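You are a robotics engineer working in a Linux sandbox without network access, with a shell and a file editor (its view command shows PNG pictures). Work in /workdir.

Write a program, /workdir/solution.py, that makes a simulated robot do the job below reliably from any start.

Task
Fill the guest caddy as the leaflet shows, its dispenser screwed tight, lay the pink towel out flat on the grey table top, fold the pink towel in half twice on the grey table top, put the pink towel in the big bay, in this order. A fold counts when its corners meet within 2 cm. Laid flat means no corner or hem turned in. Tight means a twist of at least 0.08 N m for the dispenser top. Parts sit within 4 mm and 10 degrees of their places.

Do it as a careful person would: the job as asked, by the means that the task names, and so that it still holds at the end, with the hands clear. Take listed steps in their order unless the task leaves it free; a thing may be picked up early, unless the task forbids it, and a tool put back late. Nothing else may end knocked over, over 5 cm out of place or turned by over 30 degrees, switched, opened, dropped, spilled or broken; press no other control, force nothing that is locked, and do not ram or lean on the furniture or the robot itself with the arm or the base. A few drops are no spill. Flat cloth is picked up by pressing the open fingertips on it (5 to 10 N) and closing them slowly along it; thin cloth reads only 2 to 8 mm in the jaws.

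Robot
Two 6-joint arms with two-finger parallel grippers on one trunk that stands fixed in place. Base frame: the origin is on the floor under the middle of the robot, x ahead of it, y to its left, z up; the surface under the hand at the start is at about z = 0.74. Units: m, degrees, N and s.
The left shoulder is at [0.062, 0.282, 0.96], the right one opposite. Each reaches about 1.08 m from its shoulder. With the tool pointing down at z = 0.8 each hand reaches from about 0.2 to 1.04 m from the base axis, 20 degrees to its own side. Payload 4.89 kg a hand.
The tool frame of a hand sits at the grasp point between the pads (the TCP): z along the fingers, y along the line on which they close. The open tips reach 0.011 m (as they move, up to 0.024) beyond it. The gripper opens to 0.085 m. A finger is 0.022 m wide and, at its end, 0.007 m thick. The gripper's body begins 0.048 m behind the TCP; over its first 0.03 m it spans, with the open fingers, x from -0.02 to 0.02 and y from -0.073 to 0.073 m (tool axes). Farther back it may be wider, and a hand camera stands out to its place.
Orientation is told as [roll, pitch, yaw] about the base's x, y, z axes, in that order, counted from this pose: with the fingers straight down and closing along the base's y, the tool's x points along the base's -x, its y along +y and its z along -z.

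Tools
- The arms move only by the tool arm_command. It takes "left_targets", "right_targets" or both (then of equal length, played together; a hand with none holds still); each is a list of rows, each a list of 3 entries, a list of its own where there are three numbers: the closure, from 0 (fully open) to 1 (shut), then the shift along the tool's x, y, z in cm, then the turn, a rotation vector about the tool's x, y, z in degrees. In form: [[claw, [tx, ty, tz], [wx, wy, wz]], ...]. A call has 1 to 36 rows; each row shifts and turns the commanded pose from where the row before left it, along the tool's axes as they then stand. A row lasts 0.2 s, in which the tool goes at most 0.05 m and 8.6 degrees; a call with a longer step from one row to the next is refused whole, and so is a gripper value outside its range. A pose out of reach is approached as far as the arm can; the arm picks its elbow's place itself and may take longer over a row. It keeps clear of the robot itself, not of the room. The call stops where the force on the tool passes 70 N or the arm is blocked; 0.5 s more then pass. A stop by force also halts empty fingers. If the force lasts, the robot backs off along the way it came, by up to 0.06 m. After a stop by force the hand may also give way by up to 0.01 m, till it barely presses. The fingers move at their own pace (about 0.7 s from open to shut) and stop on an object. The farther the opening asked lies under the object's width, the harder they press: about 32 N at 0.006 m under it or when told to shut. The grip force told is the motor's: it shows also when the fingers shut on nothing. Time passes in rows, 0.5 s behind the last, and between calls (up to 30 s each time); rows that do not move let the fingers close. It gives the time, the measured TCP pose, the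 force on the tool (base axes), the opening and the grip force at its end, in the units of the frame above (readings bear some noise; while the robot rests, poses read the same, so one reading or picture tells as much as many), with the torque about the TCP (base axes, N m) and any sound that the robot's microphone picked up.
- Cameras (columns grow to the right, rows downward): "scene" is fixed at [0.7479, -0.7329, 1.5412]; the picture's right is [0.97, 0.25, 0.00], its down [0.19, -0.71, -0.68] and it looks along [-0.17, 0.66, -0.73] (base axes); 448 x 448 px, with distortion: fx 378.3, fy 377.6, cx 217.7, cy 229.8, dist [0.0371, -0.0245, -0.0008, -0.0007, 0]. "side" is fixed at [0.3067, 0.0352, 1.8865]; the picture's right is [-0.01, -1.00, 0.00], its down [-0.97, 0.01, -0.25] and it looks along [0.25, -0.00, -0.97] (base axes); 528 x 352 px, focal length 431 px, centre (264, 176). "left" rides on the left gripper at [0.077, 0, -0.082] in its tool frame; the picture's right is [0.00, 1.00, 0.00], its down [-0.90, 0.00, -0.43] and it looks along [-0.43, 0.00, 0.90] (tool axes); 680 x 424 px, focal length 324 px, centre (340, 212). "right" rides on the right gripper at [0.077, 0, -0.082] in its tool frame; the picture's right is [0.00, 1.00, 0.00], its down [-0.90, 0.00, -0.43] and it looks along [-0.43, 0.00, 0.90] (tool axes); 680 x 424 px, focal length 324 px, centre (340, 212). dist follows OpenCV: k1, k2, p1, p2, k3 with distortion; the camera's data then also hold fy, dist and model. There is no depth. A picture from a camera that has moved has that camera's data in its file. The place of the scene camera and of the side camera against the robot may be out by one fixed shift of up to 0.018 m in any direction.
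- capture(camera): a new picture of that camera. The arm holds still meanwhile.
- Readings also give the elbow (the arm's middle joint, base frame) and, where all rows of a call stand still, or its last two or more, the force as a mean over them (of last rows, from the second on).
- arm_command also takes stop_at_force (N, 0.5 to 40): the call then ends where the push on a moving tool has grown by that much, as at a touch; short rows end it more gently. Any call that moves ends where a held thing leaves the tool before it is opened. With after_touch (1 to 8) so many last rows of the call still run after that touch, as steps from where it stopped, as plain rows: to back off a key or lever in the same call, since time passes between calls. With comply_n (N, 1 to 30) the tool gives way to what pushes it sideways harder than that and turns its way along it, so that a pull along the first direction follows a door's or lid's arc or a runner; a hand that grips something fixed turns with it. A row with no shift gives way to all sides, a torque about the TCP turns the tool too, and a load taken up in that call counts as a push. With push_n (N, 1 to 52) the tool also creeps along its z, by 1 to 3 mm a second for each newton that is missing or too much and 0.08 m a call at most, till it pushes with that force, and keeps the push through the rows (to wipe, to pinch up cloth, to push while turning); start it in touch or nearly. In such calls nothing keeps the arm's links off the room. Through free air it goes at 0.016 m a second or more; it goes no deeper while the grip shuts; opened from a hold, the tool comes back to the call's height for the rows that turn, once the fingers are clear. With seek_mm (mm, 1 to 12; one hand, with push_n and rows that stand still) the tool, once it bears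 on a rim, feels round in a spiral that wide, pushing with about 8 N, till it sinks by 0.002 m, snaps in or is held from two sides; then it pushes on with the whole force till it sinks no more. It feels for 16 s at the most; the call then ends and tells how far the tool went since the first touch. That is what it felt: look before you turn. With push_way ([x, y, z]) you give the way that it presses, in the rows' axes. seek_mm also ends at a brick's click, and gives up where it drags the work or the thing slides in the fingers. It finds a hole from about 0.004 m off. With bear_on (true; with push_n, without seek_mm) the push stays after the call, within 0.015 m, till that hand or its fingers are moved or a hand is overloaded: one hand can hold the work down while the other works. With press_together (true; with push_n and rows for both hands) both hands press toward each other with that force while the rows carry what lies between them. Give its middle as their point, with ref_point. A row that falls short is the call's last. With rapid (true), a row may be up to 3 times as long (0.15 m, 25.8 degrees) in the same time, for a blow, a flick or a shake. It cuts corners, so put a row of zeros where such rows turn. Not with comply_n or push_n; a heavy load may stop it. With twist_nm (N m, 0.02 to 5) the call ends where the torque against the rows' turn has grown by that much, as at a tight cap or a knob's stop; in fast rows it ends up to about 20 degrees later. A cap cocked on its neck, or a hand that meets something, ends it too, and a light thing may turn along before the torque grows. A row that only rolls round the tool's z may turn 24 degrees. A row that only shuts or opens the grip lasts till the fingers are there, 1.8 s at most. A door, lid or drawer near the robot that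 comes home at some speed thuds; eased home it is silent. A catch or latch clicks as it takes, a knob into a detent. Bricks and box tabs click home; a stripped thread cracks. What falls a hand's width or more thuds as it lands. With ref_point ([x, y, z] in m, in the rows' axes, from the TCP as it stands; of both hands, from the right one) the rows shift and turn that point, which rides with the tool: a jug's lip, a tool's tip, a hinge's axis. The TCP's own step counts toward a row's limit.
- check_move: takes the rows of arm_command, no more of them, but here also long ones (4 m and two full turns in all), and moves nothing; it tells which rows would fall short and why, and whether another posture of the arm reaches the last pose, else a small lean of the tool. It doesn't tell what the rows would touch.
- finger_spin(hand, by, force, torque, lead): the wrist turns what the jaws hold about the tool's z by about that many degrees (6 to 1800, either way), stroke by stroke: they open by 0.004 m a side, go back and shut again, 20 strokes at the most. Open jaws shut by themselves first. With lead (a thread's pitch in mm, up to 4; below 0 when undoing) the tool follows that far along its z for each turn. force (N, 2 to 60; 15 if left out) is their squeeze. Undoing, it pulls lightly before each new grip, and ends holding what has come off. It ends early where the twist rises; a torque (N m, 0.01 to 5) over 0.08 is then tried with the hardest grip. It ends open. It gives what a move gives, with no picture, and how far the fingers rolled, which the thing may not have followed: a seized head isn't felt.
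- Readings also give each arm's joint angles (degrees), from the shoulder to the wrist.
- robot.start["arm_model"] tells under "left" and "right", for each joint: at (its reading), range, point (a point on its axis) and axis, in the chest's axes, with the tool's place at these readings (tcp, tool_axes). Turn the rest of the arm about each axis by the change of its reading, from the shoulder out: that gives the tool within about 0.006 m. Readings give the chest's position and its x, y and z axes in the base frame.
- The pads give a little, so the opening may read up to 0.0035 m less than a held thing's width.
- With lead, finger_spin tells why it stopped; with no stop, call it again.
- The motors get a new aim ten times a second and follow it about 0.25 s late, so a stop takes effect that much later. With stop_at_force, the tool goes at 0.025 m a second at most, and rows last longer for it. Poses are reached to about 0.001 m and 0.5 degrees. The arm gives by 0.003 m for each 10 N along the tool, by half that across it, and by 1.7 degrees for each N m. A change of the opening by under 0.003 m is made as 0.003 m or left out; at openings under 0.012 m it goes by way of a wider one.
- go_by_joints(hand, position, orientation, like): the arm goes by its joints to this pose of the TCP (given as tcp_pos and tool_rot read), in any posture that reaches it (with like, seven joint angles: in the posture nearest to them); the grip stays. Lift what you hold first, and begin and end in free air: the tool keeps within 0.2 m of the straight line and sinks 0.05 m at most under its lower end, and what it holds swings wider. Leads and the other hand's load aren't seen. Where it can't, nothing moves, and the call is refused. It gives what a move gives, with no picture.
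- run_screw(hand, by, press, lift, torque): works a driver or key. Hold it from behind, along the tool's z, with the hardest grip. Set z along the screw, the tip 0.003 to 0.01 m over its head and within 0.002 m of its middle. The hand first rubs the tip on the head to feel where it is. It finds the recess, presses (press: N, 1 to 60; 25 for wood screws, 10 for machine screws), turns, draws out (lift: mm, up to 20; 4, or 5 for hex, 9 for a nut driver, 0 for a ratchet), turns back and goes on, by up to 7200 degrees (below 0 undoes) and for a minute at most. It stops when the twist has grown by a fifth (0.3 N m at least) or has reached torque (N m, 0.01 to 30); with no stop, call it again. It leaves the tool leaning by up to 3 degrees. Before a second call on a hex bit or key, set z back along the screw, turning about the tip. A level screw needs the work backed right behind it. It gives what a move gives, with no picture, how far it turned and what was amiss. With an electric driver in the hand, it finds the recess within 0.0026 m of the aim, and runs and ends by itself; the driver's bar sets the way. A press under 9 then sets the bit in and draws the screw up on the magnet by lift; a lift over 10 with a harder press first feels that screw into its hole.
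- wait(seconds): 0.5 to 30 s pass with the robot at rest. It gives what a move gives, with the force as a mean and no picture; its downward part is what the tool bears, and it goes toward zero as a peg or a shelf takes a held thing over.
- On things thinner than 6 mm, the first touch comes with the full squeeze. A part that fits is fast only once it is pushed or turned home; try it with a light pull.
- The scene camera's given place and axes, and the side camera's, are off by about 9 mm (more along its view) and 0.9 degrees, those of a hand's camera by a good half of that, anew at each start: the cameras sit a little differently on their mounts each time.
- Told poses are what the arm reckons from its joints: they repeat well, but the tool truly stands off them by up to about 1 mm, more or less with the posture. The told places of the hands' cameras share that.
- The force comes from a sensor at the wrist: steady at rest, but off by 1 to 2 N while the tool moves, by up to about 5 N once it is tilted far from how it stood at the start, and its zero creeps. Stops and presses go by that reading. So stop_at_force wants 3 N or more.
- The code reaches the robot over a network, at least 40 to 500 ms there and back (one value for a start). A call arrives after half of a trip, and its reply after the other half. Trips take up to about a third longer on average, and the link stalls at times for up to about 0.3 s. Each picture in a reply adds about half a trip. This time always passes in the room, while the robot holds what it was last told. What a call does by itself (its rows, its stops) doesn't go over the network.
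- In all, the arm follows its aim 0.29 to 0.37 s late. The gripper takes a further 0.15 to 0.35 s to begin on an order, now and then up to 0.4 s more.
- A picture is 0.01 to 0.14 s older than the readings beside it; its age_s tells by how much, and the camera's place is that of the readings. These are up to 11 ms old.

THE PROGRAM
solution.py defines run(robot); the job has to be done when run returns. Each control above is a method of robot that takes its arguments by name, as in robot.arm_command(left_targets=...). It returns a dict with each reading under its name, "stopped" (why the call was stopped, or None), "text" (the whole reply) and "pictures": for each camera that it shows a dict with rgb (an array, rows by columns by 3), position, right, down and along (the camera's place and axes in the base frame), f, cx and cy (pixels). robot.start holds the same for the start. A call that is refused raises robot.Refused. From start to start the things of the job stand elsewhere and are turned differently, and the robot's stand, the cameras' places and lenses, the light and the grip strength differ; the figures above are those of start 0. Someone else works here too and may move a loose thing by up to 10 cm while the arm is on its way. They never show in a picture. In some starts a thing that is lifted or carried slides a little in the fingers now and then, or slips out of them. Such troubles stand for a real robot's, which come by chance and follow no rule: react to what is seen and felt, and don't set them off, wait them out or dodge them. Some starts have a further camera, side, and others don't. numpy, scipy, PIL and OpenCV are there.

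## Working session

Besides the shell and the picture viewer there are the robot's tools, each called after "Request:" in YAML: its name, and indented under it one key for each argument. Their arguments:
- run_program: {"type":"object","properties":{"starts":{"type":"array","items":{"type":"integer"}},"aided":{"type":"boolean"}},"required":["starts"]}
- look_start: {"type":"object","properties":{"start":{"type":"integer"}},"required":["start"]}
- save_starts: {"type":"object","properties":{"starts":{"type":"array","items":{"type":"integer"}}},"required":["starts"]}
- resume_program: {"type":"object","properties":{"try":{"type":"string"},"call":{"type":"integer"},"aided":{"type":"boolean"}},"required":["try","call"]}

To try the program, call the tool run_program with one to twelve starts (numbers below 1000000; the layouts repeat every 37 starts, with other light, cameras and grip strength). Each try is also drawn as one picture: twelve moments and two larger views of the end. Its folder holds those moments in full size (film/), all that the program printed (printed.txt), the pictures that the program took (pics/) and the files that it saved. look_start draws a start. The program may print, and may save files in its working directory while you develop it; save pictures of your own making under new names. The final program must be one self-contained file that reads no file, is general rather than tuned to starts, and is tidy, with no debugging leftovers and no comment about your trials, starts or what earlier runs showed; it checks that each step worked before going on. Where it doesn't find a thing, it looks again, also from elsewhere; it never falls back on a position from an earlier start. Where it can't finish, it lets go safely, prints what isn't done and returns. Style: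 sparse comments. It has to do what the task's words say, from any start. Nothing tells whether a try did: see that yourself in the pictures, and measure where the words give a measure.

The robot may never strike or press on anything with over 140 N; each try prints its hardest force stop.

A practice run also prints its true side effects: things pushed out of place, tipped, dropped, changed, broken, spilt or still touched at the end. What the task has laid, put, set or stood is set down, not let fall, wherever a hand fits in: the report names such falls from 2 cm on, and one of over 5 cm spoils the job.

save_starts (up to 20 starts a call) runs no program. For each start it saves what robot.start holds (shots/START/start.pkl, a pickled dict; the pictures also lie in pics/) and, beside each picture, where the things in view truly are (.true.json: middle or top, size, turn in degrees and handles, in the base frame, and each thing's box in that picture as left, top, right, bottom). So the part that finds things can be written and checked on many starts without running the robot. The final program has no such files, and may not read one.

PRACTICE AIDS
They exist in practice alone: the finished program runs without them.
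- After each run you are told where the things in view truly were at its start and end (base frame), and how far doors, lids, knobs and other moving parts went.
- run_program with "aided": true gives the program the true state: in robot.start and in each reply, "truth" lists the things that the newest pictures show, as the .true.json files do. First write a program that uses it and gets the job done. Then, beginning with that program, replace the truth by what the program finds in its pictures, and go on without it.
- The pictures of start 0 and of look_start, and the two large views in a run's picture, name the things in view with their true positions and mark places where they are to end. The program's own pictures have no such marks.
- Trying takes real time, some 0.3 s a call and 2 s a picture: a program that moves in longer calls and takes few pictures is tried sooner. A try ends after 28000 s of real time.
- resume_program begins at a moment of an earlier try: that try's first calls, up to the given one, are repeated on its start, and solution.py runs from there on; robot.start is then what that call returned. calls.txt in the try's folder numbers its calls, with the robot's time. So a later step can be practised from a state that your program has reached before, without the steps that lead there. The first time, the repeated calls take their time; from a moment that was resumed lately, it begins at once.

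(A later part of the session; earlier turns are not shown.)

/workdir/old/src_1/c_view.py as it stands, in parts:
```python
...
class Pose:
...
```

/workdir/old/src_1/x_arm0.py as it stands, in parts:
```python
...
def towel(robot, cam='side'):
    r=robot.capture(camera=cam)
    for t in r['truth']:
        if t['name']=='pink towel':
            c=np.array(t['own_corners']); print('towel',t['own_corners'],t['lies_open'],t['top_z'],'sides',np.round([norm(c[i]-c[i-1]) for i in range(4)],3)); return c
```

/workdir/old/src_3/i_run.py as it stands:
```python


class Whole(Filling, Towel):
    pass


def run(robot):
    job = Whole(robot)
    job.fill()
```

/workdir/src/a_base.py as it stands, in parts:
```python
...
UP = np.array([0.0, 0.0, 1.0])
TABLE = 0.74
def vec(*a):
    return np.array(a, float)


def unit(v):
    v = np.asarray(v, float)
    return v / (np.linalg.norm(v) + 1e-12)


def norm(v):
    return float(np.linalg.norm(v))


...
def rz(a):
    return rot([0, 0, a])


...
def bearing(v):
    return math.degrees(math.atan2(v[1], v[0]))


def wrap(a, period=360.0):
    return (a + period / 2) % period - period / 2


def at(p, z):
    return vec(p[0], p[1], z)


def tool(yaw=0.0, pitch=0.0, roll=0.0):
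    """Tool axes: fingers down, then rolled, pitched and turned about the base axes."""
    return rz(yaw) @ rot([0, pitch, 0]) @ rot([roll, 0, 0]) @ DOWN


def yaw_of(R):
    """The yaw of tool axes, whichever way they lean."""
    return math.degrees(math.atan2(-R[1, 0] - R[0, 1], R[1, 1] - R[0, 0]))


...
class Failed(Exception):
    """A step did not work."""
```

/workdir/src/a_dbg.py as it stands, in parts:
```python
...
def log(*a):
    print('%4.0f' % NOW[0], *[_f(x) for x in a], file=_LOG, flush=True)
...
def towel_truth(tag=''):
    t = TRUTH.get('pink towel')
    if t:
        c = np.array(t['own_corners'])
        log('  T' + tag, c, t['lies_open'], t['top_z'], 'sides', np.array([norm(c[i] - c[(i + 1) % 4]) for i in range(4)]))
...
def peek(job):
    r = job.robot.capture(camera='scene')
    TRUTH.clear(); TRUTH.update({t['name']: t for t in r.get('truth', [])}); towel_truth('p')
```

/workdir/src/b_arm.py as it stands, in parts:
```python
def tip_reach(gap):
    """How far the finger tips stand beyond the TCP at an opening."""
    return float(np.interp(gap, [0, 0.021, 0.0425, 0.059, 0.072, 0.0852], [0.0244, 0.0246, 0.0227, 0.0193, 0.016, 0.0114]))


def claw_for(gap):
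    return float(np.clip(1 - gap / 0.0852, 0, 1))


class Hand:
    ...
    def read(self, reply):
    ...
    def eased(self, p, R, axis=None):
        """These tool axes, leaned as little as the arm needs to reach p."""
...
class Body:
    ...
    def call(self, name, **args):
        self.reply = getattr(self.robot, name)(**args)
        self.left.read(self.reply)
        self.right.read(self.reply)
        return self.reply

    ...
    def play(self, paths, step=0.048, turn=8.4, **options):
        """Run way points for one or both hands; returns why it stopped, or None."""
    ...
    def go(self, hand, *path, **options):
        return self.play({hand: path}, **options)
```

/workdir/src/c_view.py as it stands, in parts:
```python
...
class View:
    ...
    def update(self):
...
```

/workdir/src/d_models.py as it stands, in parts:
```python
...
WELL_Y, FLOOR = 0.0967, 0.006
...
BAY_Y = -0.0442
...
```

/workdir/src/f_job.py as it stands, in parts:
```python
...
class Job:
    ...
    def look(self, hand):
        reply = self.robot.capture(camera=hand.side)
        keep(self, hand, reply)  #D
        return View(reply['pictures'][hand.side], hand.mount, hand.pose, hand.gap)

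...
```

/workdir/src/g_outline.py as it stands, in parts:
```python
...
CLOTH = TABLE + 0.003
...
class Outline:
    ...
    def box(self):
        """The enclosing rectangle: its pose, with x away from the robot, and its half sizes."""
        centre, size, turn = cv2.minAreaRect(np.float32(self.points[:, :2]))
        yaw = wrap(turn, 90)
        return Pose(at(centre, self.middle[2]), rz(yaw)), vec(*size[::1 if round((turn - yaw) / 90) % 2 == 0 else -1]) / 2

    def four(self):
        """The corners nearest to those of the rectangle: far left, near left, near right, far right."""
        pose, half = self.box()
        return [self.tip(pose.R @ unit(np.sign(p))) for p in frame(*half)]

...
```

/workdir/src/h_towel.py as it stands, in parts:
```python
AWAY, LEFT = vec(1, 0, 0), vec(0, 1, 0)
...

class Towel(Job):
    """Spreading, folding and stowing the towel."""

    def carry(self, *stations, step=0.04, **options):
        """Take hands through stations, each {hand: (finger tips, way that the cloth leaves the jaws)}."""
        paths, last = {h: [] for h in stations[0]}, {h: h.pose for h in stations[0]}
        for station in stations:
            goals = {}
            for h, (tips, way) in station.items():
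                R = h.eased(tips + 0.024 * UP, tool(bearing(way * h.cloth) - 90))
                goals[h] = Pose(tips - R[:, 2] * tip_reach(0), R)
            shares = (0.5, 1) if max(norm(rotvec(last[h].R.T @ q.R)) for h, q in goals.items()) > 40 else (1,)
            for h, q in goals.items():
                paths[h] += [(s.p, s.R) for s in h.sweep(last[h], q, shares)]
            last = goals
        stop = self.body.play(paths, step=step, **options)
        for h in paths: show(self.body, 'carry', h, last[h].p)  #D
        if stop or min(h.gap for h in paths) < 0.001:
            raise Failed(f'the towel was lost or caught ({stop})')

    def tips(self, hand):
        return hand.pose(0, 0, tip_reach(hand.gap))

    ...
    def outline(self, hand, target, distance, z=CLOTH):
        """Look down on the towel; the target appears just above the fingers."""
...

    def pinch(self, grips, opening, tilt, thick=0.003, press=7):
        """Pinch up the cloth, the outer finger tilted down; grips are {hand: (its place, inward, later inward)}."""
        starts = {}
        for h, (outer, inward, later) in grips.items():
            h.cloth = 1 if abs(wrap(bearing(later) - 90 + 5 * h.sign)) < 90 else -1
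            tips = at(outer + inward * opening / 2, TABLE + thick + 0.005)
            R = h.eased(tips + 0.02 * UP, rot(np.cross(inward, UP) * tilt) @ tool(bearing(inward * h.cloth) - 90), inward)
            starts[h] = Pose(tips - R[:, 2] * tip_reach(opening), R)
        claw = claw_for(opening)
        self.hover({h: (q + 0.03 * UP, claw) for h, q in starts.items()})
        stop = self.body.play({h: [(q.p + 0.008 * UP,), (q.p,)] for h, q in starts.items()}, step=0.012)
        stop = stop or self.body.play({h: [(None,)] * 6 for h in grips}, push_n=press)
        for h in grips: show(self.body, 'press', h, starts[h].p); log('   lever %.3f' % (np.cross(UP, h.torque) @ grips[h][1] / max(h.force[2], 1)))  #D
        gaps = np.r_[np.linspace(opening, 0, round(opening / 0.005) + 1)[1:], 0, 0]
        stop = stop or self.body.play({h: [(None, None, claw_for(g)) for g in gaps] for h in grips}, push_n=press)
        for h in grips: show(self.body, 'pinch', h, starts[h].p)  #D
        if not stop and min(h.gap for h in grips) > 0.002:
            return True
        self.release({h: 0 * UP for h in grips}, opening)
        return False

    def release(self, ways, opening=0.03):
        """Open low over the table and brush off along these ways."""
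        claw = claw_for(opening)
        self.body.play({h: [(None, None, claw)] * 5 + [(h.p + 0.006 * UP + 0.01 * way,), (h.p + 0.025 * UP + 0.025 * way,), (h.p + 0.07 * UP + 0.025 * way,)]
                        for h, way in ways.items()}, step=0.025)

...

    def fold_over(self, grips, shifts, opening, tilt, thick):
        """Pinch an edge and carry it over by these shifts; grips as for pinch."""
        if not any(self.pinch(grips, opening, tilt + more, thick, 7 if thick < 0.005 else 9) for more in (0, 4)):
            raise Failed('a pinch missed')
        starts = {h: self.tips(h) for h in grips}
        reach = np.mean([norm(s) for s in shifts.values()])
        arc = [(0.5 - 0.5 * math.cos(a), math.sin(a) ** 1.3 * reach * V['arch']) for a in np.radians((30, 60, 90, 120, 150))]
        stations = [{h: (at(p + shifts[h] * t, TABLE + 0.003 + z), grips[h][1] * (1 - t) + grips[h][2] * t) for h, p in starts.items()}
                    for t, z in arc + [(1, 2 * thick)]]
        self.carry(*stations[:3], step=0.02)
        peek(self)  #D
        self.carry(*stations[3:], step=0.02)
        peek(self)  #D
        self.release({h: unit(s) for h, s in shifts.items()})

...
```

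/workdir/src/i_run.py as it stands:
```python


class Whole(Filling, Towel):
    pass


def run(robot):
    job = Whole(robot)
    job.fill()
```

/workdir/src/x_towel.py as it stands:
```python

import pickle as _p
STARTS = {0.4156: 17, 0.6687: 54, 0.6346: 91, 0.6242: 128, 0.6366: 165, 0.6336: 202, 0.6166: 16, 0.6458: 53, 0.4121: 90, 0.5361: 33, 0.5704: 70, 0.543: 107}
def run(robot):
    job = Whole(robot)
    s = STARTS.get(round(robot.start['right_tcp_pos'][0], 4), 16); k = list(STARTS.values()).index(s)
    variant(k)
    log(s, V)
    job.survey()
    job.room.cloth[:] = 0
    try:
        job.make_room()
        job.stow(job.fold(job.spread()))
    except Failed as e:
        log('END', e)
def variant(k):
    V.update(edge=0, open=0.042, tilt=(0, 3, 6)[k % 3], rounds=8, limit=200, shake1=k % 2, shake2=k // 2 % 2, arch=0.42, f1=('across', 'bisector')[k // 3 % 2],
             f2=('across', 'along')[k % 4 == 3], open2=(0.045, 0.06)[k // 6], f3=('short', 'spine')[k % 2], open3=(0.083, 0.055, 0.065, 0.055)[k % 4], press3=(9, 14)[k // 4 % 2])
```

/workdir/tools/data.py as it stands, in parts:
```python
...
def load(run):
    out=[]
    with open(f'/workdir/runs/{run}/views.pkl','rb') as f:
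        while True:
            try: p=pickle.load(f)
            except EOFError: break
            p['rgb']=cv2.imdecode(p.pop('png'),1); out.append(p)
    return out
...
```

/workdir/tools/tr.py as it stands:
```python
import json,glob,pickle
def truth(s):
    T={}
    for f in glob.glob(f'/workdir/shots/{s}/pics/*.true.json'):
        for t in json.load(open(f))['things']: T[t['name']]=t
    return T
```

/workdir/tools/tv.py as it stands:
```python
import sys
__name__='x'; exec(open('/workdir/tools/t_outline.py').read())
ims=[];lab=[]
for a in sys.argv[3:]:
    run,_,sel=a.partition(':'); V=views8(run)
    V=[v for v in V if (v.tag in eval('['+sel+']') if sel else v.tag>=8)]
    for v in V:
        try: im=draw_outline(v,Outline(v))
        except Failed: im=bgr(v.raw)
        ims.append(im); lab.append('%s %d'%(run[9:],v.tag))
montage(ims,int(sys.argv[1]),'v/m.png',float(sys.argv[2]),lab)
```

```bash
cd /workdir; cat tools/mock.py; cat /tmp/m2.py; cat tools/build.sh; cat runs/013_start107/calls.txt | cut -c1-100 | sed -n 60,100p
```

```text
exec(open('/workdir/tools/dev.py').read()); exec(open('/workdir/src/x_towel.py').read())
from tr import truth
class Mock:
    class Refused(Exception): pass
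    def __init__(self,s):
        self.start=pickle.load(open(f'shots/{s}/start.pkl','rb')); self.H={k:Hand(k,self.start) for k in('left','right')}; self.t=0; self.polys=[]; self.n=0
    def reply(self):
        r=dict(self.start); r.update(stopped=None,time_s=self.t,text='')
        for k,h in self.H.items():
            e=Rotation.from_matrix(h.R@DOWN).as_euler('xyz',degrees=True)
            r[k+'_tcp_pos']=h.p.tolist(); r[k+'_tool_rot']=e.tolist(); r[k+'_finger_gap']=max(0.003,0.0852*(1-h.claw))
        return r
    def arm_command(self,left_targets=None,right_targets=None,**o):
        self.n+=1; n=len(left_targets or right_targets); assert 1<=n<=36; self.t+=0.2*n+0.9; bad=set()
        for i in range(n):
            if 'after_touch' in o and i<n-1 and norm(self.H['left'].p-self.H['right'].p)>self.lengths[0]: continue
            for k,rows in(('left',left_targets),('right',right_targets)):
                if not rows: continue
                c,t,w=rows[i]; h=self.H[k]; assert norm(t)<=(15 if 'rapid' in o else 5) and norm(w)<=8.6 and 0<=c<=1
                h.p=h.p+h.R@vec(*t)/100; h.R=h.R@rot(w); h.claw=c
                if not h.reaches(h.pose): bad.add((k,'reach',tuple(h.p.round(2).tolist()),round(yaw_of(h.R))))
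                if h.pose(0,0,tip_reach(0.0852*(1-c)))[2]<TABLE+0.002: bad.add((k,'table'))
            for z in(0,-0.12,-0.24):
                d=norm(self.H['left'].pose(0,0,z)-self.H['right'].pose(0,0,z))
                if d<0.19: bad.add(('close',round(d,2)))
        if 'after_touch' in o: self.lengths.pop(0)
        if bad: print('  call',self.n,sorted(bad,key=str)[:3],len(bad))
        return self.reply()
    def capture(self,camera):
        if camera=='scene': return {}
        h=self.H[camera]; im=np.full((424,680,3),150,np.uint8); cam=h.pose@CAMERA
        q=(np.array([at(p,CLOTH) for p in self.polys.pop(0)])-cam.p)@cam.R; uv=q[:,:2]/q[:,2:]*323.7+[339.5,211.5]
        cv2.fillPoly(im,[(uv*8).astype(np.int32)],(235,150,130),cv2.LINE_AA,3)
        return {'pictures':{camera:dict(rgb=im,f=323.7,cx=340,cy=212)}}
def keep(*a): pass
import io,contextlib
for s,f in((9,0),(15,1),(3,2),(16,3),(0,4),(34,5),(9,7)):
    r=Mock(s); J=Whole(r); T=truth(s); room=J.room; k=f
    variant(k)
    room.caddy=Pose(at(T['guest caddy']['centre'],.74)); t=T['guest set board']; room.board=Pose(at(t['centre'],.74),rz(wrap(t['yaw']+90,180)))
    t=T['caddy leaflet']; room.leaflet=Pose(at(t['centre'],.74),rz(t['yaw']+90))@Pose([-.0965,0,0])
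    for h in(J.left,J.right): h.mount['known']=True
    print('start',s); J.make_room(); c=J.centre; st=min(J.far-0.035,c[0]+0.15); P=lambda *a:[c[:2]+p for p in a]
    r.polys=[P((0.1,0.1),(0.1,-0.02),(-0.05,-0.1),(-0.1,0),(0,0.1)),P((0.1,0.1),(0.1,-0.02),(-0.05,-0.1),(-0.1,0),(0,0.1)),P((0,-0.06),(0.08,0.02),(0.05,0.4),(-0.05,0.4),(-0.08,0.02)),
      [(st-0.04,c[1]-0.09),(st-0.25,c[1]+0.22),(st-0.25,c[1]-0.22)],
      P((0.135,0.206),(-0.05,0.2),(-0.135,0.1),(-0.135,-0.206),(0.135,-0.206)) if f%2 else P((-0.135,0.206),(0.05,0.2),(0.135,0.1),(0.135,-0.206),(-0.135,-0.206)),
      P((0.135,0.206),(-0.135,0.206),(-0.135,-0.206),(0.135,-0.206)),P((-0.135,0.206),(0,0.2),(0,-0.2),(-0.135,-0.206)),P((-0.135,0.206),(0,0.2),(0,0),(-0.135,0)),P((0.135,0.5),(0,0.5),(0,0.3),(0.135,0.3))]
    r.lengths=[0.46,0.35,0.35,0.35,0.35]
    J.stow(J.fold(J.spread())); print('  time',r.t,'calls',r.n,len(r.polys))
src=open('/workdir/tools/mock.py').read()
src=src.replace("def keep(*a): pass","""def keep(*a): pass
import traceback
_ap=Body.apart
def ap(self,poses):
    d=_ap(self,poses)
    if d<0.015:
        a,b=(h.balls(poses.get(h,h.pose)) for h in (self.left,self.right))
        D=(np.linalg.norm(a[:,None,:3]-b[:,:3],axis=2)-a[:,3:]-b[:,3]); i=np.unravel_index(D.argmin(),D.shape)
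        print('apart %.3f'%d,i,[(poses.get(h,h.pose).p.round(2).tolist(),round(yaw_of(poses.get(h,h.pose).R)),round(angle(poses.get(h,h.pose).R[:,2],-UP))) for h in (self.left,self.right)],[f.name for f in traceback.extract_stack()[-7:-2]])
    return max(d,0.02)
Body.apart=ap
""")
exec(src)
#!/bin/sh
cd /workdir
if [ "$1" = final ]; then cat src/a_base.py src/[b-w]_*.py | grep -v '  #D$' > solution.py; else cat src/[a-w]_*.py $@ > solution.py; fi
python -m pyflakes solution.py 2>/dev/null | grep -v "multiple\|imported but" | head; python -m py_compile solution.py
60 138.5 s capture
61 144.2 s arm_command
62 145.7 s arm_command
63 147.7 s arm_command
64 152.3 s arm_command
65 155.1 s arm_command
66 155.3 s capture
67 158.0 s arm_command
68 158.2 s capture
69 161.5 s arm_command
70 164.7 s arm_command
71 164.8 s capture
72 169.2 s arm_command
73 170.6 s arm_command
74 172.6 s arm_command
75 177.1 s arm_command
76 180.7 s arm_command
77 180.9 s capture
78 184.3 s arm_command
79 184.5 s capture
80 188.6 s arm_command
81 192.7 s arm_command
82 192.8 s capture
83 195.8 s arm_command
84 197.2 s arm_command
85 199.2 s arm_command
86 203.0 s arm_command
87 206.2 s arm_command
88 206.4 s capture
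89 209.7 s arm_command
90 213.9 s arm_command
91 218.2 s arm_command
92 221.8 s arm_command
93 221.9 s capture
```

```bash
cd /workdir; mkdir -p old/src_4 && cp src/*.py old/src_4/; ls shots | tr '\n' ' '; cat > tools/revive.py <<'E'
# usage: revive.py RUNDIR [TAG] -> src/x_state.py : start data, mounts and room as they were at picture TAG
import sys,pickle,base64,zlib,re,numpy as np
run=sys.argv[1]; tag=int(sys.argv[2]) if len(sys.argv)>2 else 999
s=int(re.findall(r'start(\d+)',run)[0]); import os
st=pickle.load(open(f'runs/{run}/start.pkl' if os.path.exists(f'runs/{run}/start.pkl') else f'shots/{s}/start.pkl','rb'))
st={k:v for k,v in st.items() if k not in('pictures','truth','text')}
V=[];f=open(f'runs/{run}/views.pkl','rb')
while True:
    try: V.append(pickle.load(f))
    except EOFError: break
L=lambda x: x.tolist() if isinstance(x,np.ndarray) else [L(y) for y in x] if isinstance(x,(list,tuple)) else {k:L(v) for k,v in x.items()} if isinstance(x,dict) else float(x) if isinstance(x,np.floating) else x
fix={v['cam']:v['fix'] for v in V}
parts=[v for v in V if v['tag']<=tag][-1]['parts']
open('src/x_state.py','w').write('\nSTATE = '+repr(L(dict(start=st,fix=fix,parts=parts)))+'''
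class Proxy:
    def __init__(self, robot): self.robot, self.start = robot, STATE['start']
    def __getattr__(self, k): return getattr(self.robot, k)
def revive(robot):
    job = Whole(Proxy(robot))
    job.body.call('wait', seconds=0.5)
    for h in (job.left, job.right):
        p, R, grey = STATE['fix'][h.side]
        h.mount.update(fix=Pose(p, np.array(R)), known=True)
        if grey is not None: h.mount['grey'] = np.array(grey)
        h.claw = claw_for(h.gap) if h.gap > 0.012 else 1.0
    for n, (p, R) in STATE['parts'].items():
        q = Pose(p, np.array(R))
        if n in ('caddy', 'board', 'leaflet'): setattr(job.room, n, q)
        else: job.room.parts[n] = q
    return job
''')
E
python tools/revive.py 013_start107 12; wc -c src/x_state.py; sed -n 1,110p src/c_view.py
```

```text
0 1 10 100 101 107 11 12 128 13 14 15 16 165 17 18 19 2 20 202 21 22 23 24 25 26 27 28 29 3 30 31 32 33 34 35 36 37 38 39 4 5 53 54 6 63 64 7 70 8 9 90 91 4286 src/x_state.py


# Hue (degrees in log chroma against the table), its spread, the least and the most saturation.
COLOURS = {
    'green': (-147, 24, 0.075, 9),
    'yellow': (-84, 11, 0.09, 9),
    'board': (-56, 9, 0.2, 9),
    'wood': (-35, 11, 0.11, 9),
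    'pink': (-12, 9, 0.2, 9),
    'metal': (-45, 24, 0.04, 0.3),
    'blue': (150, 25, 0.2, 9),
}


def ramp(x, low, high):
    return np.clip((x - low) / (high - low), 0, 1)


def sample(image, uv):
    """Bilinear values of an image at an array of pixel positions."""
    flat = uv.reshape(-1, 2).astype(np.float32)
    n = len(flat)
    flat = np.resize(flat, (n // 1024 + 1, 1024, 2))
    out = cv2.remap(image, flat, None, cv2.INTER_LINEAR, borderMode=cv2.BORDER_CONSTANT)
    return out.reshape((-1,) + image.shape[2:])[:n].reshape(uv.shape[:-1] + image.shape[2:])


CAMERA = Pose([0.077, 0, -0.082], rot([0, -25.4, 0]) @ rz(90))


class View:
    """One picture of a hand camera; mount is that camera's shared correction."""

    def __init__(self, picture, mount, hand, gap):
        self.told = hand @ CAMERA
        self.mount, self.hand, self.gap = mount, hand, gap
        self.f, self.centre = picture['f'], vec(picture['cx'] - 0.5, picture['cy'] - 0.5)
        logs = np.log(cv2.GaussianBlur(picture['rgb'].astype(np.float32), (0, 0), 0.7) + 8)
        self.size = logs.shape[1::-1]
        self.light = logs.mean(axis=2)
        chroma = np.dstack([logs[..., 0] - logs[..., 1], logs[..., 2] - logs[..., 1]])
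        some = chroma[::3, ::3][(self.light[::3, ::3] > 4.2) & (self.light[::3, ::3] < 5.5)]
        counts = np.histogram2d(*some.T, bins=41, range=[[-0.205, 0.205]] * 2)[0]
        grey = np.unravel_index(cv2.GaussianBlur(counts, (0, 0), 1).argmax(), counts.shape)
        self.chroma = chroma - np.float32(mount.setdefault('grey', (vec(*grey) - 20) * 0.01))
        self.saturation, hue = cv2.cartToPolar(self.chroma[..., 0], self.chroma[..., 1], angleInDegrees=True)
        self.hue, self.burnt = hue, logs[..., 0] > math.log(254)
        self.maps = {}
        self.update()

    def update(self):
        self.pose = self.told @ self.mount['fix']
        self.eye = self.pose.p
        self.clear = np.zeros(self.size[::-1], np.float32)
        self.clear[3:-3, 3:-3] = 1
        for piece in finger_outlines(self.gap):
            hull = cv2.convexHull(self.project(self.hand(piece)).astype(np.int32))
            cv2.fillConvexPoly(self.clear, hull, 0)
            cv2.polylines(self.clear, [hull], True, 0, 11 if self.mount['known'] else 45)

    def project(self, points, pose=None):
        pose = pose or self.pose
        q = (points - pose.p) @ pose.R
        return q[..., :2] * (self.f / np.maximum(q[..., 2:], 0.01)) + self.centre

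    def ground(self, uv, z):
        """Where the rays of these pixels meet the level z."""
        uv = (np.asarray(uv, float) - self.centre) / self.f
        rays = np.concatenate([uv, np.ones_like(uv[..., :1])], axis=-1) @ self.pose.R.T
        return self.eye + rays * ((z - self.eye[2]) / np.minimum(rays[..., 2:], -0.05))

    def colour(self, name):
        if name not in self.maps:
            hue, spread, least, most = COLOURS[name]
            off = np.abs((self.hue - hue + 180) % 360 - 180)
            self.maps[name] = (ramp(off, 1.6 * spread, 0.8 * spread) * ramp(self.saturation, 0.6 * least, 1.4 * least)
                               * ramp(self.saturation, 1.2 * most, 0.8 * most) * ramp(self.light, 3.2, 3.6)).astype(np.float32)
            if name == 'pink':
                self.maps[name][self.burnt & (self.chroma[..., 0] > 0.035) & (np.abs(self.chroma[..., 1] + 0.095) < 0.075)] = 1
        return self.maps[name]

    def features(self, name):
        """Brightness, chroma and the share of one colour, in one image."""
        if (name,) not in self.maps:
            self.maps[name,] = np.dstack([self.light, self.chroma, self.colour(name)])
        return self.maps[name,]

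    def ridges(self):
        """For eight directions, how near each pixel is to an edge that faces that way."""
        if 'ridges' not in self.maps:
            image = np.dstack([self.light, 1.5 * cv2.GaussianBlur(self.chroma, (0, 0), 0.8)])
            gx, gy = (cv2.Sobel(image, -1, *d, scale=0.25) for d in ((1, 0), (0, 1)))
            xx, yy, xy = ((a * b).sum(axis=2) for a, b in ((gx, gx), (gy, gy), (gx, gy)))
            power = xx + yy + 1e-9
            strength = power / (power + 0.1 ** 2) * self.clear
            maps = []
            for a in np.arange(8) * np.pi / 4:
                facing = (((xx - yy) * math.cos(a) + 2 * xy * math.sin(a)) / power).clip(0) ** 2
                maps.append(cv2.blur(cv2.dilate(strength * facing, np.ones((3, 3), np.uint8)), (3, 3)))
            self.maps['ridges'] = np.array(maps)
        return self.maps['ridges']

    def sees(self, points):
        return sample(self.clear, self.project(points)) > 0.9


def finger_outlines(gap):
    """Convex outlines of what the gripper's own camera sees of it, in tool axes."""
    tip, y = tip_reach(gap), gap / 2
    pieces = []
```

```bash
cd /workdir; git mv 2>/dev/null; mv src/i_run.py src/j_run.py; python - <<'E'
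import re
s=open('src/h_towel.py').read()
i=s.index('    def fold_over(')
s=s[:i].rstrip()+'\n'
s=s.replace("R = h.eased(tips + 0.024 * UP, tool(bearing(way * h.cloth) - 90))","R = h.eased(tips + 0.024 * UP, closing(way * h.cloth))")
s=s.replace('''class Towel(Job):
    """Spreading, folding and stowing the towel."""
''','''def closing(y):
    """Tool axes that close along y and point down as far as they can."""
    y = unit(y)
    z = unit(y * y[2] - UP)
    return np.c_[np.cross(y, z), y, z]


class Spreading(Job):
    """Handling the towel and laying it out flat."""
''')
s=s.replace("def pinch(self, grips, opening, tilt, thick=0.003, press=7):","def pinch(self, grips, opening, tilt, thick=0.003, press=7, anchored=0):")
s=s.replace("{h: [(None, None, claw_for(g)) for g in gaps] for h in grips}, push_n=press)",
 "{h: [(h.p + grips[h][1] * anchored * (opening - g) / 2, None, claw_for(g)) for g in gaps] for h in grips}, push_n=press)")
s=s.replace("h.cloth = 1 if abs(wrap(bearing(later) - 90 + 5 * h.sign)) < 90 else -1","h.cloth = 1 if abs(wrap(bearing(later) - 90 - 8 * h.sign)) < 90 else -1")
open('src/h_towel.py','w').write(s)
s=open('src/j_run.py').read().replace('Towel','Folding'); open('src/j_run.py','w').write(s)
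E
cat > src/i_fold.py <<'E'


class Folding(Spreading):
    """Folding the towel and putting it away."""

    def fold_over(self, spans, layers, P):
        """Pinch an edge and lay it on the opposite one; spans are {hand: (point on the edge, point opposite)}."""
        ways = {h: unit(q - p) for h, (p, q) in spans.items()}
        thick, opening = 0.003 * layers, P['open']
        if not self.pinch({h: (p + P['edge'] * ways[h], ways[h], ways[h]) for h, (p, _) in spans.items()}, opening, P['tilt'], thick, P['press'], P['anchor']):
            raise Failed('a pinch missed')
        peek(self)  #D
        starts = {h: self.tips(h) for h in spans}
        shifts = {h: at(q - (P['edge'] + opening + P['short']) * ways[h] - starts[h], 0) for h, (_, q) in spans.items()}
        reach = np.mean([norm(s) for s in shifts.values()])
        arc = [(0.5 - 0.5 * math.cos(a), math.sin(a) * reach * P['arch']) for a in np.radians((20, 45, 70, 95, 120, 150))] + [(1, 0)]
        stations = [{h: (at(p + shifts[h] * t, TABLE + thick + z + t * P['high']), ways[h] - UP * math.tan(math.radians(P['lean'] * t)))
                     for h, p in starts.items()} for t, z in arc]
        self.carry(*stations[:4], step=0.02)
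        for h in spans: self.look(h); towel_truth('mid')  #D
        self.carry(*stations[4:], step=0.02)
        for h in spans: self.look(h); towel_truth('end')  #D
        self.body.play({h: [(None, None, claw_for(P['free']))] * 5 for h in spans})
        for h in spans: self.look(h); towel_truth('open')  #D
        self.body.play({h: [(h.p + d * ways[h] + z * UP,) for d, z in P['sweep']] for h in spans}, step=0.012)

    def fold(self, flat):
        far_left, near_left, near_right, far_right = (c.tip for c in flat.four())
        y = unit(near_left - near_right) * V['inset']
        self.fold_over({self.left: (far_left - y, near_left - y), self.right: (far_right + y, near_right + y)}, 1, V['f1'])
        return self.outline(self.right, flat.middle - 0.06 * AWAY, 0.4, CLOTH + 0.003)

    def fold_again(self, strip):
        pose, half = strip.box()
        self.fold_over({self.right: (pose(-V['near'], -half[1], 0), pose(-V['near'], half[1], 0))}, 2, V['f2'])
        return self.outline(self.left, pose(0, 0.1, 0), 0.3, CLOTH + 0.006)

    def stow(self, packet):
        hand, room, (pose, half), P = self.left, self.room, packet.box(), V['f3']
        o, bay = P['open'], room.caddy(0, BAY_Y, FLOOR)
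        if P['how'] == 'spine':
            way = pose.R[:, 1]
            self.pinch({hand: (pose(0, P['edge'] - half[1], 0), way, way)}, o, P['tilt'], 0.016, P['press'], P['anchor'])
            start = self.tips(hand)
            turned = room.caddy.R[:, 0] * hand.cloth
            self.carry({hand: (at(start + 0.05 * way, TABLE + 0.1), way)}, {hand: (at(start + 0.13 * way, TABLE + 0.23), way)}, step=0.025)
            peek(self)  #D
            self.carry({hand: (at(bay + 0.115 * turned, TABLE + 0.23), turned)})
            hang = 2 * half[1] - o
            self.carry(*[{hand: (bay + turned * d + z * UP, turned)} for d, z in ((0.115, hang + 0.02), (0.08, hang - 0.03), (-0.03, 0.06), (o * 0.8 - half[1], 0.012))], step=0.02)
            self.release({hand: -0.3 * turned})
        else:
            way = pose.R[:, 0]
            self.pinch({hand: (pose(-o / 2, P['shift'], 0), way, way)}, o, 0, 0.016, P['press'])
            way = hand.R[:, 1] * hand.cloth
            turned = rz(room.caddy.yaw - pose.yaw + (90 if yaw_of(hand.R) < 0 else -90)) @ way
            self.carry({hand: (at(self.tips(hand), TABLE + 0.14), way)}, step=0.02)
            self.look(hand); towel_truth('up')  #D
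            bay = bay + rz(bearing(turned) - bearing(way)) @ at(self.tips(hand) - pose.p, 0)
            self.carry({hand: (at(bay, TABLE + 0.14), turned)})
            self.carry({hand: (bay + 0.04 * UP, turned)}, {hand: (bay + 0.012 * UP, turned)}, step=0.012)
            self.look(hand); towel_truth('down')  #D
            self.body.go(hand, *[(hand.p + UP * (tip_reach(g) - tip_reach(0)), None, claw_for(g)) for g in np.linspace(0.015, o, 8)], (None,), (None,), (hand.p + 0.08 * UP,))
        self.outline(hand, bay, 0.3, CLOTH + 0.012)
E
cat > src/x_fold.py <<'E'

def run(robot):
    job = revive(robot)
    job.centre = vec(0.598, -0.133, 0.74); job.near, job.far = 0.415, 0.781
    import random
    k = random.SystemRandom().randrange(2)
    sweep = [[(0.01, 0.006), (0.025, 0.025), (0.025, 0.07)], [(0.03, 0.004), (0.06, 0.008), (0.07, 0.06)]][k]
    V.update(inset=0.018, near=0.012,
             f1=dict(edge=0.006, open=0.036, tilt=0, press=7, anchor=1, short=0.0, arch=0.38, high=0.008, lean=0, free=0.024, sweep=sweep),
             f2=dict(edge=0.009, open=0.052, tilt=0, press=10, anchor=1, short=0.0, arch=0.38, high=0.014, lean=0, free=0.034, sweep=sweep),
             f3=dict(how=('short', 'spine')[k], open=(0.075, 0.055)[k], edge=0, tilt=8, press=10, anchor=0, shift=0))
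    log(k, V)
    try:
        job.stow(job.fold_again(job.fold(job.outline(job.right, job.centre, 0.52))))
    except Failed as e:
        log('END', e)
E
tools/build.sh src/x_state.py src/x_fold.py; sed -n 58,62p runs/013_start107/calls.txt
```

```text
58 135.0 s arm_command
59 138.3 s arm_command
60 138.5 s capture
61 144.2 s arm_command
62 145.7 s arm_command
```

Request:
resume_program:
  try: "013_start107"
  call: 59
  aided: true

```text
start 107: the program ran to its end; ended at 227 s after 46 calls; force stops 0; side effects: none; picture: runs/014_start107/film.png
truly, at the start (base frame, m): square dispenser bottle middle [0.522, -0.487, 0.794], turned 77.0 degrees; round guest jar middle [0.616, -0.445, 0.779], turned 93.0 degrees; wooden jar lid middle [0.616, -0.355, 0.763], turned 93.0 degrees; oblong soap holder middle [0.793, -0.347, 0.757], turned 65.0 degrees; yellow guest soap middle [0.698, -0.464, 0.764], turned -96.0 degrees; dispenser top middle [0.43, -0.325, 0.762], turned -155.0 degrees; pink towel middle [0.618, -0.184, 0.759], its own corners [[0.652, -0.306, 0.745], [0.736, -0.185, 0.743], [0.746, -0.079, 0.744], [0.601, -0.272, 0.794]], 32% lying open; grey table top top [0.795, -0.05, 0.74], turned -90.0 degrees; big bay top [0.595, 0.186, 0.746], turned -90.0 degrees; guest caddy middle [0.595, 0.23, 0.755], turned -90.0 degrees; guest set board middle [0.608, -0.401, 0.782], turned -87.0 degrees; caddy leaflet middle [0.907, -0.043, 0.873], turned -77.0 degrees
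truly, at the end (base frame, m): square dispenser bottle middle [0.514, -0.517, 0.794], turned 73.0 degrees; round guest jar middle [0.611, -0.483, 0.779], turned 90.0 degrees; wooden jar lid middle [0.616, -0.393, 0.763], turned 90.0 degrees; oblong soap holder middle [0.79, -0.384, 0.757], turned 80.0 degrees; yellow guest soap middle [0.692, -0.505, 0.764], turned -98.0 degrees; dispenser top middle [0.433, -0.324, 0.759], turned -66.0 degrees; pink towel middle [0.597, 0.192, 0.769], its own corners [[0.693, 0.25, 0.764], [0.674, 0.252, 0.778], [0.684, 0.208, 0.751], [0.683, 0.227, 0.749]], 19% lying open; grey table top top [0.795, -0.05, 0.74], turned -90.0 degrees; big bay top [0.595, 0.186, 0.746], turned -90.0 degrees; guest caddy middle [0.595, 0.23, 0.755], turned -90.0 degrees; guest set board middle [0.606, -0.438, 0.782], turned -90.0 degrees; caddy leaflet middle [0.907, -0.043, 0.873], turned -77.0 degrees; blue t-shirt middle [0.783, -0.656, 0.772], its own corners (two of the hem, then the upper outer ends) [[0.704, -0.66, 0.741], [0.776, -0.652, 0.741], [0.832, -0.754, 0.741], [0.728, -0.579, 0.741]], the middle of its top edge [0.867, -0.679, 0.745], 21% lying open
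```

Request:
resume_program:
  try: "013_start54"
  call: 3
  aided: true

```text
start 54: the program ran to its end; ended at 21 s after 8 calls; force stops 0; side effects: none; picture: runs/015_start54/film.png
truly, at the start (base frame, m): square dispenser bottle middle [0.724, -0.418, 0.765], turned -95.0 degrees; round guest jar middle [0.5, -0.495, 0.779], turned 90.0 degrees; wooden jar lid middle [0.505, -0.405, 0.763], turned 90.0 degrees; oblong soap holder middle [0.47, -0.654, 0.751], turned 77.0 degrees; yellow guest soap middle [0.37, -0.403, 0.764], turned -51.0 degrees; dispenser top middle [0.696, -0.515, 0.754], turned -3.0 degrees; pink towel middle [0.528, -0.225, 0.759], its own corners [[0.567, -0.34, 0.745], [0.612, -0.237, 0.751], [0.643, -0.104, 0.743], [0.534, -0.307, 0.8]], 30% lying open; grey table top top [0.695, -0.1, 0.74], turned -90.0 degrees; big bay top [0.495, 0.136, 0.746], turned -90.0 degrees; caddy leaflet middle [0.882, -0.068, 0.873], turned -95.0 degrees; guest caddy middle [0.495, 0.18, 0.755], turned -90.0 degrees; guest set board middle [0.495, -0.45, 0.782], turned -90.0 degrees
truly, at the end (base frame, m): square dispenser bottle middle [0.724, -0.418, 0.765], turned -95.0 degrees; round guest jar middle [0.5, -0.495, 0.779], turned 90.0 degrees; wooden jar lid middle [0.505, -0.405, 0.763], turned 90.0 degrees; oblong soap holder middle [0.47, -0.654, 0.751], turned 77.0 degrees; yellow guest soap middle [0.37, -0.403, 0.764], turned -51.0 degrees; dispenser top middle [0.696, -0.515, 0.754], turned -3.0 degrees; pink towel middle [0.525, -0.225, 0.758], its own corners [[0.546, -0.337, 0.747], [0.612, -0.239, 0.751], [0.628, -0.097, 0.743], [0.526, -0.311, 0.791]], 31% lying open; grey table top top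 [0.695, -0.1, 0.74], turned -90.0 degrees; big bay top [0.495, 0.136, 0.746], turned -90.0 degrees; guest set board middle [0.495, -0.45, 0.782], turned -90.0 degrees; caddy leaflet middle [0.882, -0.068, 0.873], turned -95.0 degrees; guest caddy middle [0.495, 0.18, 0.755], turned -90.0 degrees; blue t-shirt middle [0.683, -0.706, 0.772], its own corners (two of the hem, then the upper outer ends) [[0.604, -0.71, 0.741], [0.676, -0.702, 0.741], [0.732, -0.804, 0.741], [0.628, -0.629, 0.741]], the middle of its top edge [0.767, -0.729, 0.745], 21% lying open
```

```bash
cd /workdir; ls -lt --time-style=full-iso runs | head -5
```

```text
total 252
drwxr-xr-x 4 agent agent 4096 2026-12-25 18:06:33.213518688 +0000 015_start54
drwxr-xr-x 4 agent agent 4096 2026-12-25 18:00:13.889535723 +0000 014_start107
drwxr-xr-x 4 agent agent 4096 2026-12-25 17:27:35.601623667 +0000 013_start17
drwxr-xr-x 4 agent agent 4096 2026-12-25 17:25:45.505628611 +0000 013_start91
```

```bash
cd /workdir; grep -v "carry\|pic \|lever" runs/014_start107/log.txt | cut -c1-170 | uniq; python tools/tv.py 4 0.56 "014_start107:*range(20)" 2>&1 | tail -1
```

```text
   0 0 {'inset': 0.018, 'near': 0.012, 'f1': {'edge': 0.006, 'open': 0.036, 'tilt': 0, 'press': 7, 'anchor': 1, 'short': 0.0, 'arch': 0.38, 'high': 0.008, 'lean': 0, 'fre
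 141   T [[0.722,-0.334,0.744],[0.451,-0.332,0.743],[0.451,0.077,0.743],[0.722,0.073,0.743]] 0.990 0.757 sides [0.271,0.409,0.271,0.407]
 141   O [0.584,-0.13] 0.1 [0.279,0.422] area 1.025 whole FLAT [0.448,-0.332]:0.8 [0.723,-0.338]:1.0 [0.723,0.074]:0.7 [0.452,0.079]:0.9
 149 press l off [ 0.2  0.6 -4.6] yaw 89 F [-1.5,0.8,4.2] gap 35.9 
 149 press r off [-0.1  0.1 -4.7] yaw -91 F [-0.3,-0.1,4.4] gap 36.3 
 153 pinch l off [-16.7   0.4  -2.5] yaw 89 F [0.2,0.6,9.1] gap 3.5 
 153 pinch r off [-17.6   0.6  -2.9] yaw -91 F [1.6,0.5,7.8] gap 6.2 
 153   Tp [[0.685,-0.336,0.741],[0.454,-0.334,0.743],[0.46,0.082,0.743],[0.698,0.066,0.742]] 0.940 0.758 sides [0.231,0.416,0.239,0.402]
 156   Tmid [[0.577,-0.334,0.812],[0.454,-0.334,0.743],[0.459,0.082,0.743],[0.59,0.064,0.798]] 0.580 0.826 sides [0.141,0.416,0.143,0.398]
 158   Tend [[0.492,-0.332,0.749],[0.449,-0.329,0.743],[0.456,0.079,0.743],[0.511,0.067,0.752]] 0.470 0.771 sides [0.044,0.408,0.057,0.399]
 162   Topen [[0.501,-0.332,0.749],[0.456,-0.329,0.743],[0.466,0.082,0.743],[0.521,0.065,0.755]] 0.460 0.774 sides [0.045,0.411,0.059,0.398]
 169   T [[0.433,-0.325,0.76],[0.45,-0.33,0.743],[0.456,0.08,0.743],[0.437,0.078,0.748]] 0.510 0.768 sides [0.025,0.41,0.02,0.403]
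 169   O [0.507,-0.123] -1.3 [0.149,0.442] area 0.529 whole  [0.569,-0.343]:1.7 [0.574,0.095]:1.5 [0.436,0.077]:2.3 [0.427,-0.332]:1.5
 176 press r off [ 0.4  1.4 -6.1] yaw -1 F [-1.0,0.5,6.2] gap 52.6 
 179 pinch r off [ 1.3 26.2 -1.3] yaw -2 F [-0.4,-1.5,9.5] gap 8.2 
 179   Tp [[0.454,-0.299,0.78],[0.456,-0.301,0.746],[0.456,0.08,0.743],[0.437,0.078,0.748]] 0.470 0.780 sides [0.034,0.381,0.02,0.379]
 183   Tmid [[0.44,-0.121,0.888],[0.456,-0.124,0.867],[0.456,0.08,0.743],[0.437,0.078,0.748]] 0.310 0.891 sides [0.027,0.239,0.02,0.243]
 187   Tend [[0.445,0.025,0.778],[0.463,0.018,0.765],[0.455,0.079,0.743],[0.435,0.076,0.747]] 0.260 0.800 sides [0.023,0.065,0.021,0.061]
 189   Topen [[0.444,0.058,0.787],[0.457,0.043,0.786],[0.455,0.079,0.743],[0.435,0.076,0.746]] 0.260 0.808 sides [0.02,0.056,0.02,0.046]
 196   T [[0.45,0.09,0.759],[0.456,0.07,0.771],[0.455,0.079,0.743],[0.434,0.076,0.747]] 0.270 0.790 sides [0.024,0.029,0.022,0.024]
 196   O [0.512,-0.015] 1.8 [0.15,0.224] area 0.285 whole  [0.448,-0.127]:1.8 [0.585,-0.116]:2.1 [0.582,0.09]:0.8 [0.449,0.094]:3.0
 204 press l off [ 0.5 -0.5 -6.4] yaw 92 F [-1.3,1.0,5.7] gap 76.0 
 211 pinch l off [ 1.4 -0.5  2.9] yaw 92 F [-0.4,0.4,11.6] gap 15.2 
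 213   Tup [[0.477,0.085,0.852],[0.47,0.063,0.869],[0.49,0.081,0.818],[0.47,0.074,0.82]] 0.150 0.908 sides [0.029,0.058,0.021,0.035]
 220   Tdown [[0.691,0.241,0.779],[0.668,0.237,0.786],[0.685,0.207,0.75],[0.682,0.227,0.749]] 0.160 0.805 sides [0.024,0.05,0.02,0.034]
 227   T [[0.693,0.25,0.764],[0.674,0.252,0.778],[0.684,0.208,0.751],[0.683,0.227,0.749]] 0.190 0.801 sides [0.024,0.053,0.019,0.029]
 227   O [0.599,0.195] -0.4 [0.224,0.133] area 0.217 cut  [0.685,0.129]:1.7 [0.697,0.26]:1.9 [0.523,0.267]:2.4
```

View /workdir/v/m.png

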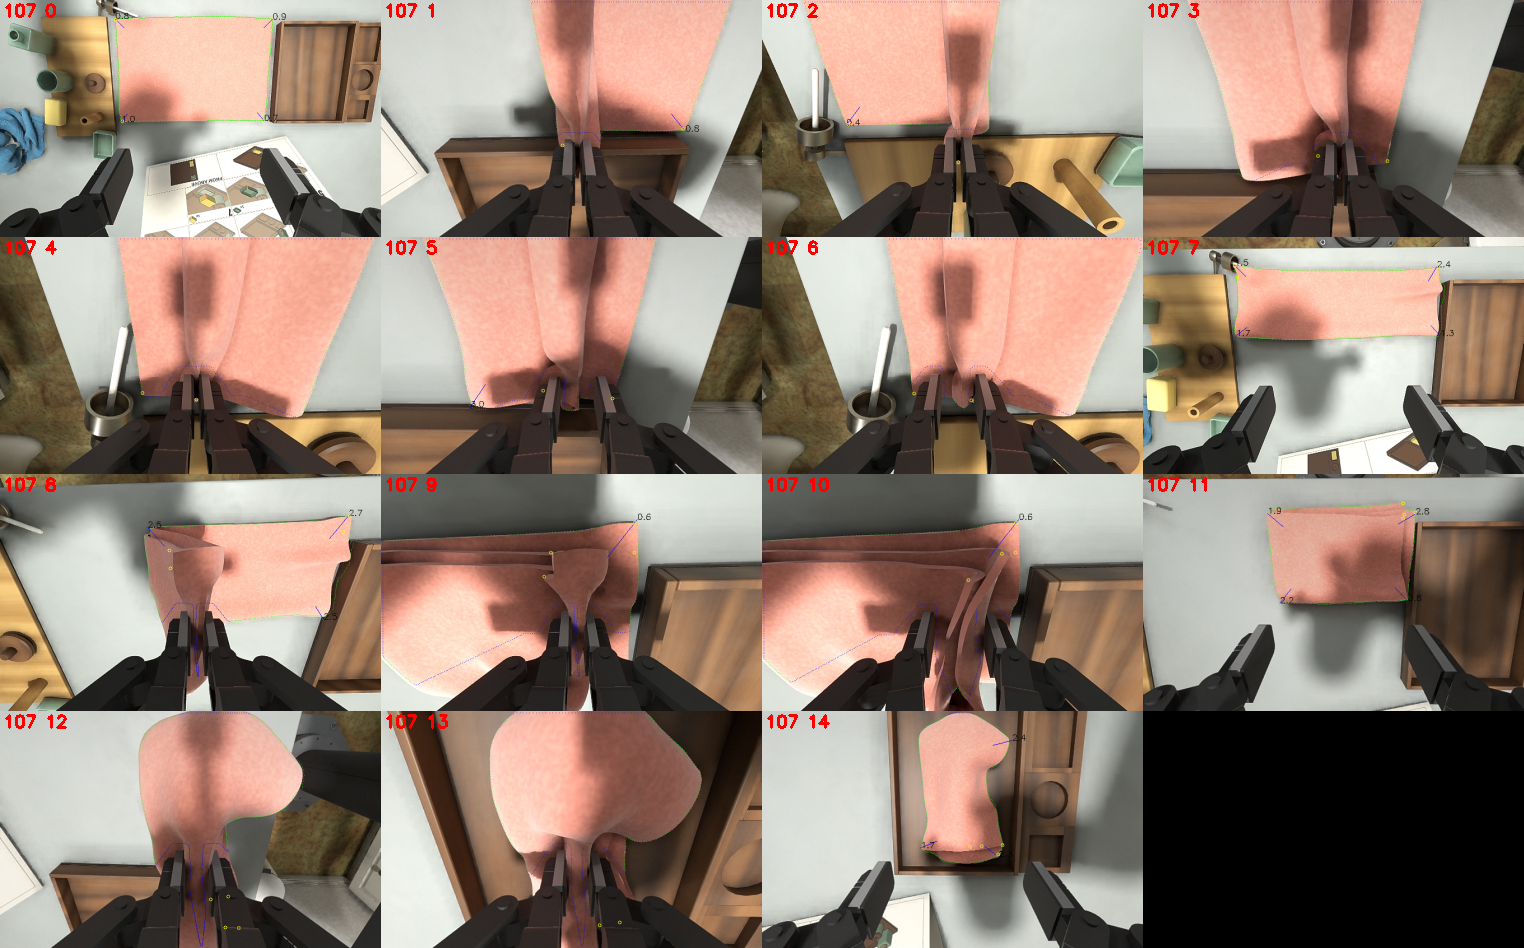

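```bash
cd /workdir; cat src/d_models.py | head -52; python - <<'E'
import pickle,glob,numpy as np
for d in sorted(glob.glob('runs/008_*')):
    f=open(d+'/views.pkl','rb'); out=[]
    while True:
        try: v=pickle.load(f)
        except EOFError: break
        t=v['truth']
        if 'big bay' in t and 'guest caddy' in t: out.append((t['big bay'].get('top') or t['big bay'].get('centre'),t['big bay']['yaw'],t['guest caddy']['centre'],t['guest caddy']['yaw']))
    print(d,out[0],out[-1])
print(t.keys())
E
```

```text
# Models stand on z = 0 with their long side along x. The pump's z = 0 is its collar's lower edge, x its spout.
WELL_Y, FLOOR = 0.0967, 0.006
WELL_X = {'bottle': 0.0944, 'jar': 0.0141, 'holder': -0.0769}
BAY_Y = -0.0442


def block(hx, hy, low, high, r=0.0, bevel=0.0, y=0.0):
    levels = [(low, bevel), (low + 0.3 * bevel, 0.3 * bevel), (low + bevel, 0),
              (high - bevel, 0), (high - 0.3 * bevel, 0.3 * bevel), (high, bevel)]
    return [frame(hx - d, hy - d, z, r and max(r - d, 0.0005), y=y) for z, d in (levels if bevel else levels[::5])]


def rod(radius, low, high, x=0.0, y=0.0, n=28):
    return [ring(radius, z, x, y, n) for z in (low, high)]


CADDY = Shape('wood', [block(0.13, 0.0958, 0, 0.0293, y=-0.0442), block(0.13, 0.046, 0, 0.0153, y=0.094)],
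              [(frame(0.1235, 0.0893, 0.0293, y=-0.0442), 0),
               (frame(0.0265, 0.0265, 0.0153, x=WELL_X['bottle'], y=WELL_Y), 0),
               (ring(0.0285, 0.0153, WELL_X['jar'], WELL_Y), 0),
               (frame(0.0435, 0.0295, 0.0153, x=WELL_X['holder'], y=WELL_Y), 0)], 0.008)
WALLS = Shape('wood', [block(0.13, 0.046, 0, 0.0153, y=0.094), block(0.13, 0.14, 0, FLOOR)]
              + [block(0.13, 0.0035, 0, 0.0293, y=y) for y in (-0.1365, 0.0481)]
              + [[p + (x, 0, 0) for p in block(0.0035, 0.0958, 0, 0.0293, y=-0.0442)] for x in (-0.1265, 0.1265)])
EASEL = Shape('metal', [[np.array([(x, y, z) for y in (-0.21, 0.21) for x, z in ((0, 0), (0.153, 0.265), (0.2, 0))])]])
BOARD = Shape('board', [block(0.16, 0.085, 0, 0.0085)], spacing=0.006)
POST = Shape('board', [rod(0.011, 0, 0.085, 0.1, 0.045, 12)])
SPOUT = [p @ rot([0, 90, 0]).T + [0, 0, 0.0377] for p in rod(0.0031, 0.005, 0.032, n=10)]
SHAPES = {
    'bottle': Shape('green', [block(0.025, 0.025, 0, 0.0797, 0.005, 0.005), rod(0.0119, 0.078, 0.091)],
                    [(ring(0.0119, 0.091), -1), (ring(0.0085, 0.091), 1)], trust=0.7),
    'pump': Shape('metal', [rod(0.0159, 0, 0.0167, n=20), rod(0.0041, 0.016, 0.032, n=10), rod(0.0096, 0.0315, 0.0428, n=16),
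                            SPOUT, rod(0.0028, -0.0607, 0.001, n=10)], spacing=0.0025),
    'jar': Shape('green', [rod(0.027, 0, 0.06)], [(ring(0.027, 0.06), -1), (ring(0.0234, 0.06), 1)], trust=0.7),
    'lid': Shape('wood', [rod(0.0269, 0.0074, 0.0134), rod(0.0073, 0.0124, 0.029, n=16), rod(0.022, 0, 0.008)],
                 [(ring(0.025, 0.0134), 0), (ring(0.0058, 0.029), 0)]),
    'holder': Shape('green', [block(0.0418, 0.0278, 0, 0.022, 0.0074)], [(frame(0.0388, 0.0248, 0.022, 0.0045), 1)]),
    'soap': Shape('yellow', [block(0.0353, 0.0214, 0, 0.03, 0.006, 0.005)]),
}
# The ways a part may lie: its turn from upright, and the yaw after which it looks the same.
RESTS = {
    'bottle': [((0, 0, 0), 90), ((0, 90, 0), 360)],
    'pump': [((103, 0, 0), 360), ((-103, 0, 0), 360)],
    'jar': [((0, 0, 0), 1), ((0, 90, 0), 360)],
    'lid': [((0, 0, 0), 1)],
    'holder': [((0, 0, 0), 180)],
    'soap': [((0, 0, 0), 180), ((90, 0, 0), 180)],
}
runs/008_start0 ([0.495, 0.136, 0.746], -90.0, [0.495, 0.18, 0.755], -90.0) ([0.495, 0.136, 0.746], -90.0, [0.495, 0.18, 0.755], -90.0)
runs/008_start1 ([0.495, 0.136, 0.746], -90.0, [0.495, 0.18, 0.755], -90.0) ([0.495, 0.136, 0.746], -90.0, [0.495, 0.18, 0.755], -90.0)
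runs/008_start12 ([0.395, 0.186, 0.746], -90.0, [0.395, 0.23, 0.755], -90.0) ([0.395, 0.186, 0.746], -90.0, [0.395, 0.23, 0.755], -90.0)
runs/008_start15 ([0.595, 0.186, 0.746], -90.0, [0.595, 0.23, 0.755], -90.0) ([0.595, 0.186, 0.746], -90.0, [0.595, 0.23, 0.755], -90.0)
runs/008_start28 ([0.395, 0.136, 0.746], -90.0, [0.395, 0.18, 0.755], -90.0) ([0.395, 0.136, 0.746], -90.0, [0.395, 0.18, 0.755], -90.0)
runs/008_start34 ([0.395, 0.136, 0.746], -90.0, [0.395, 0.18, 0.755], -90.0) ([0.395, 0.136, 0.746], -90.0, [0.396, 0.18, 0.755], -90.0)
dict_keys(['square dispenser bottle', 'round guest jar', 'wooden jar lid', 'oblong soap holder', 'yellow guest soap', 'dispenser top', 'pink towel', 'grey table top', 'big bay', 'guest caddy', 'guest set board', 'blue t-shirt'])
```

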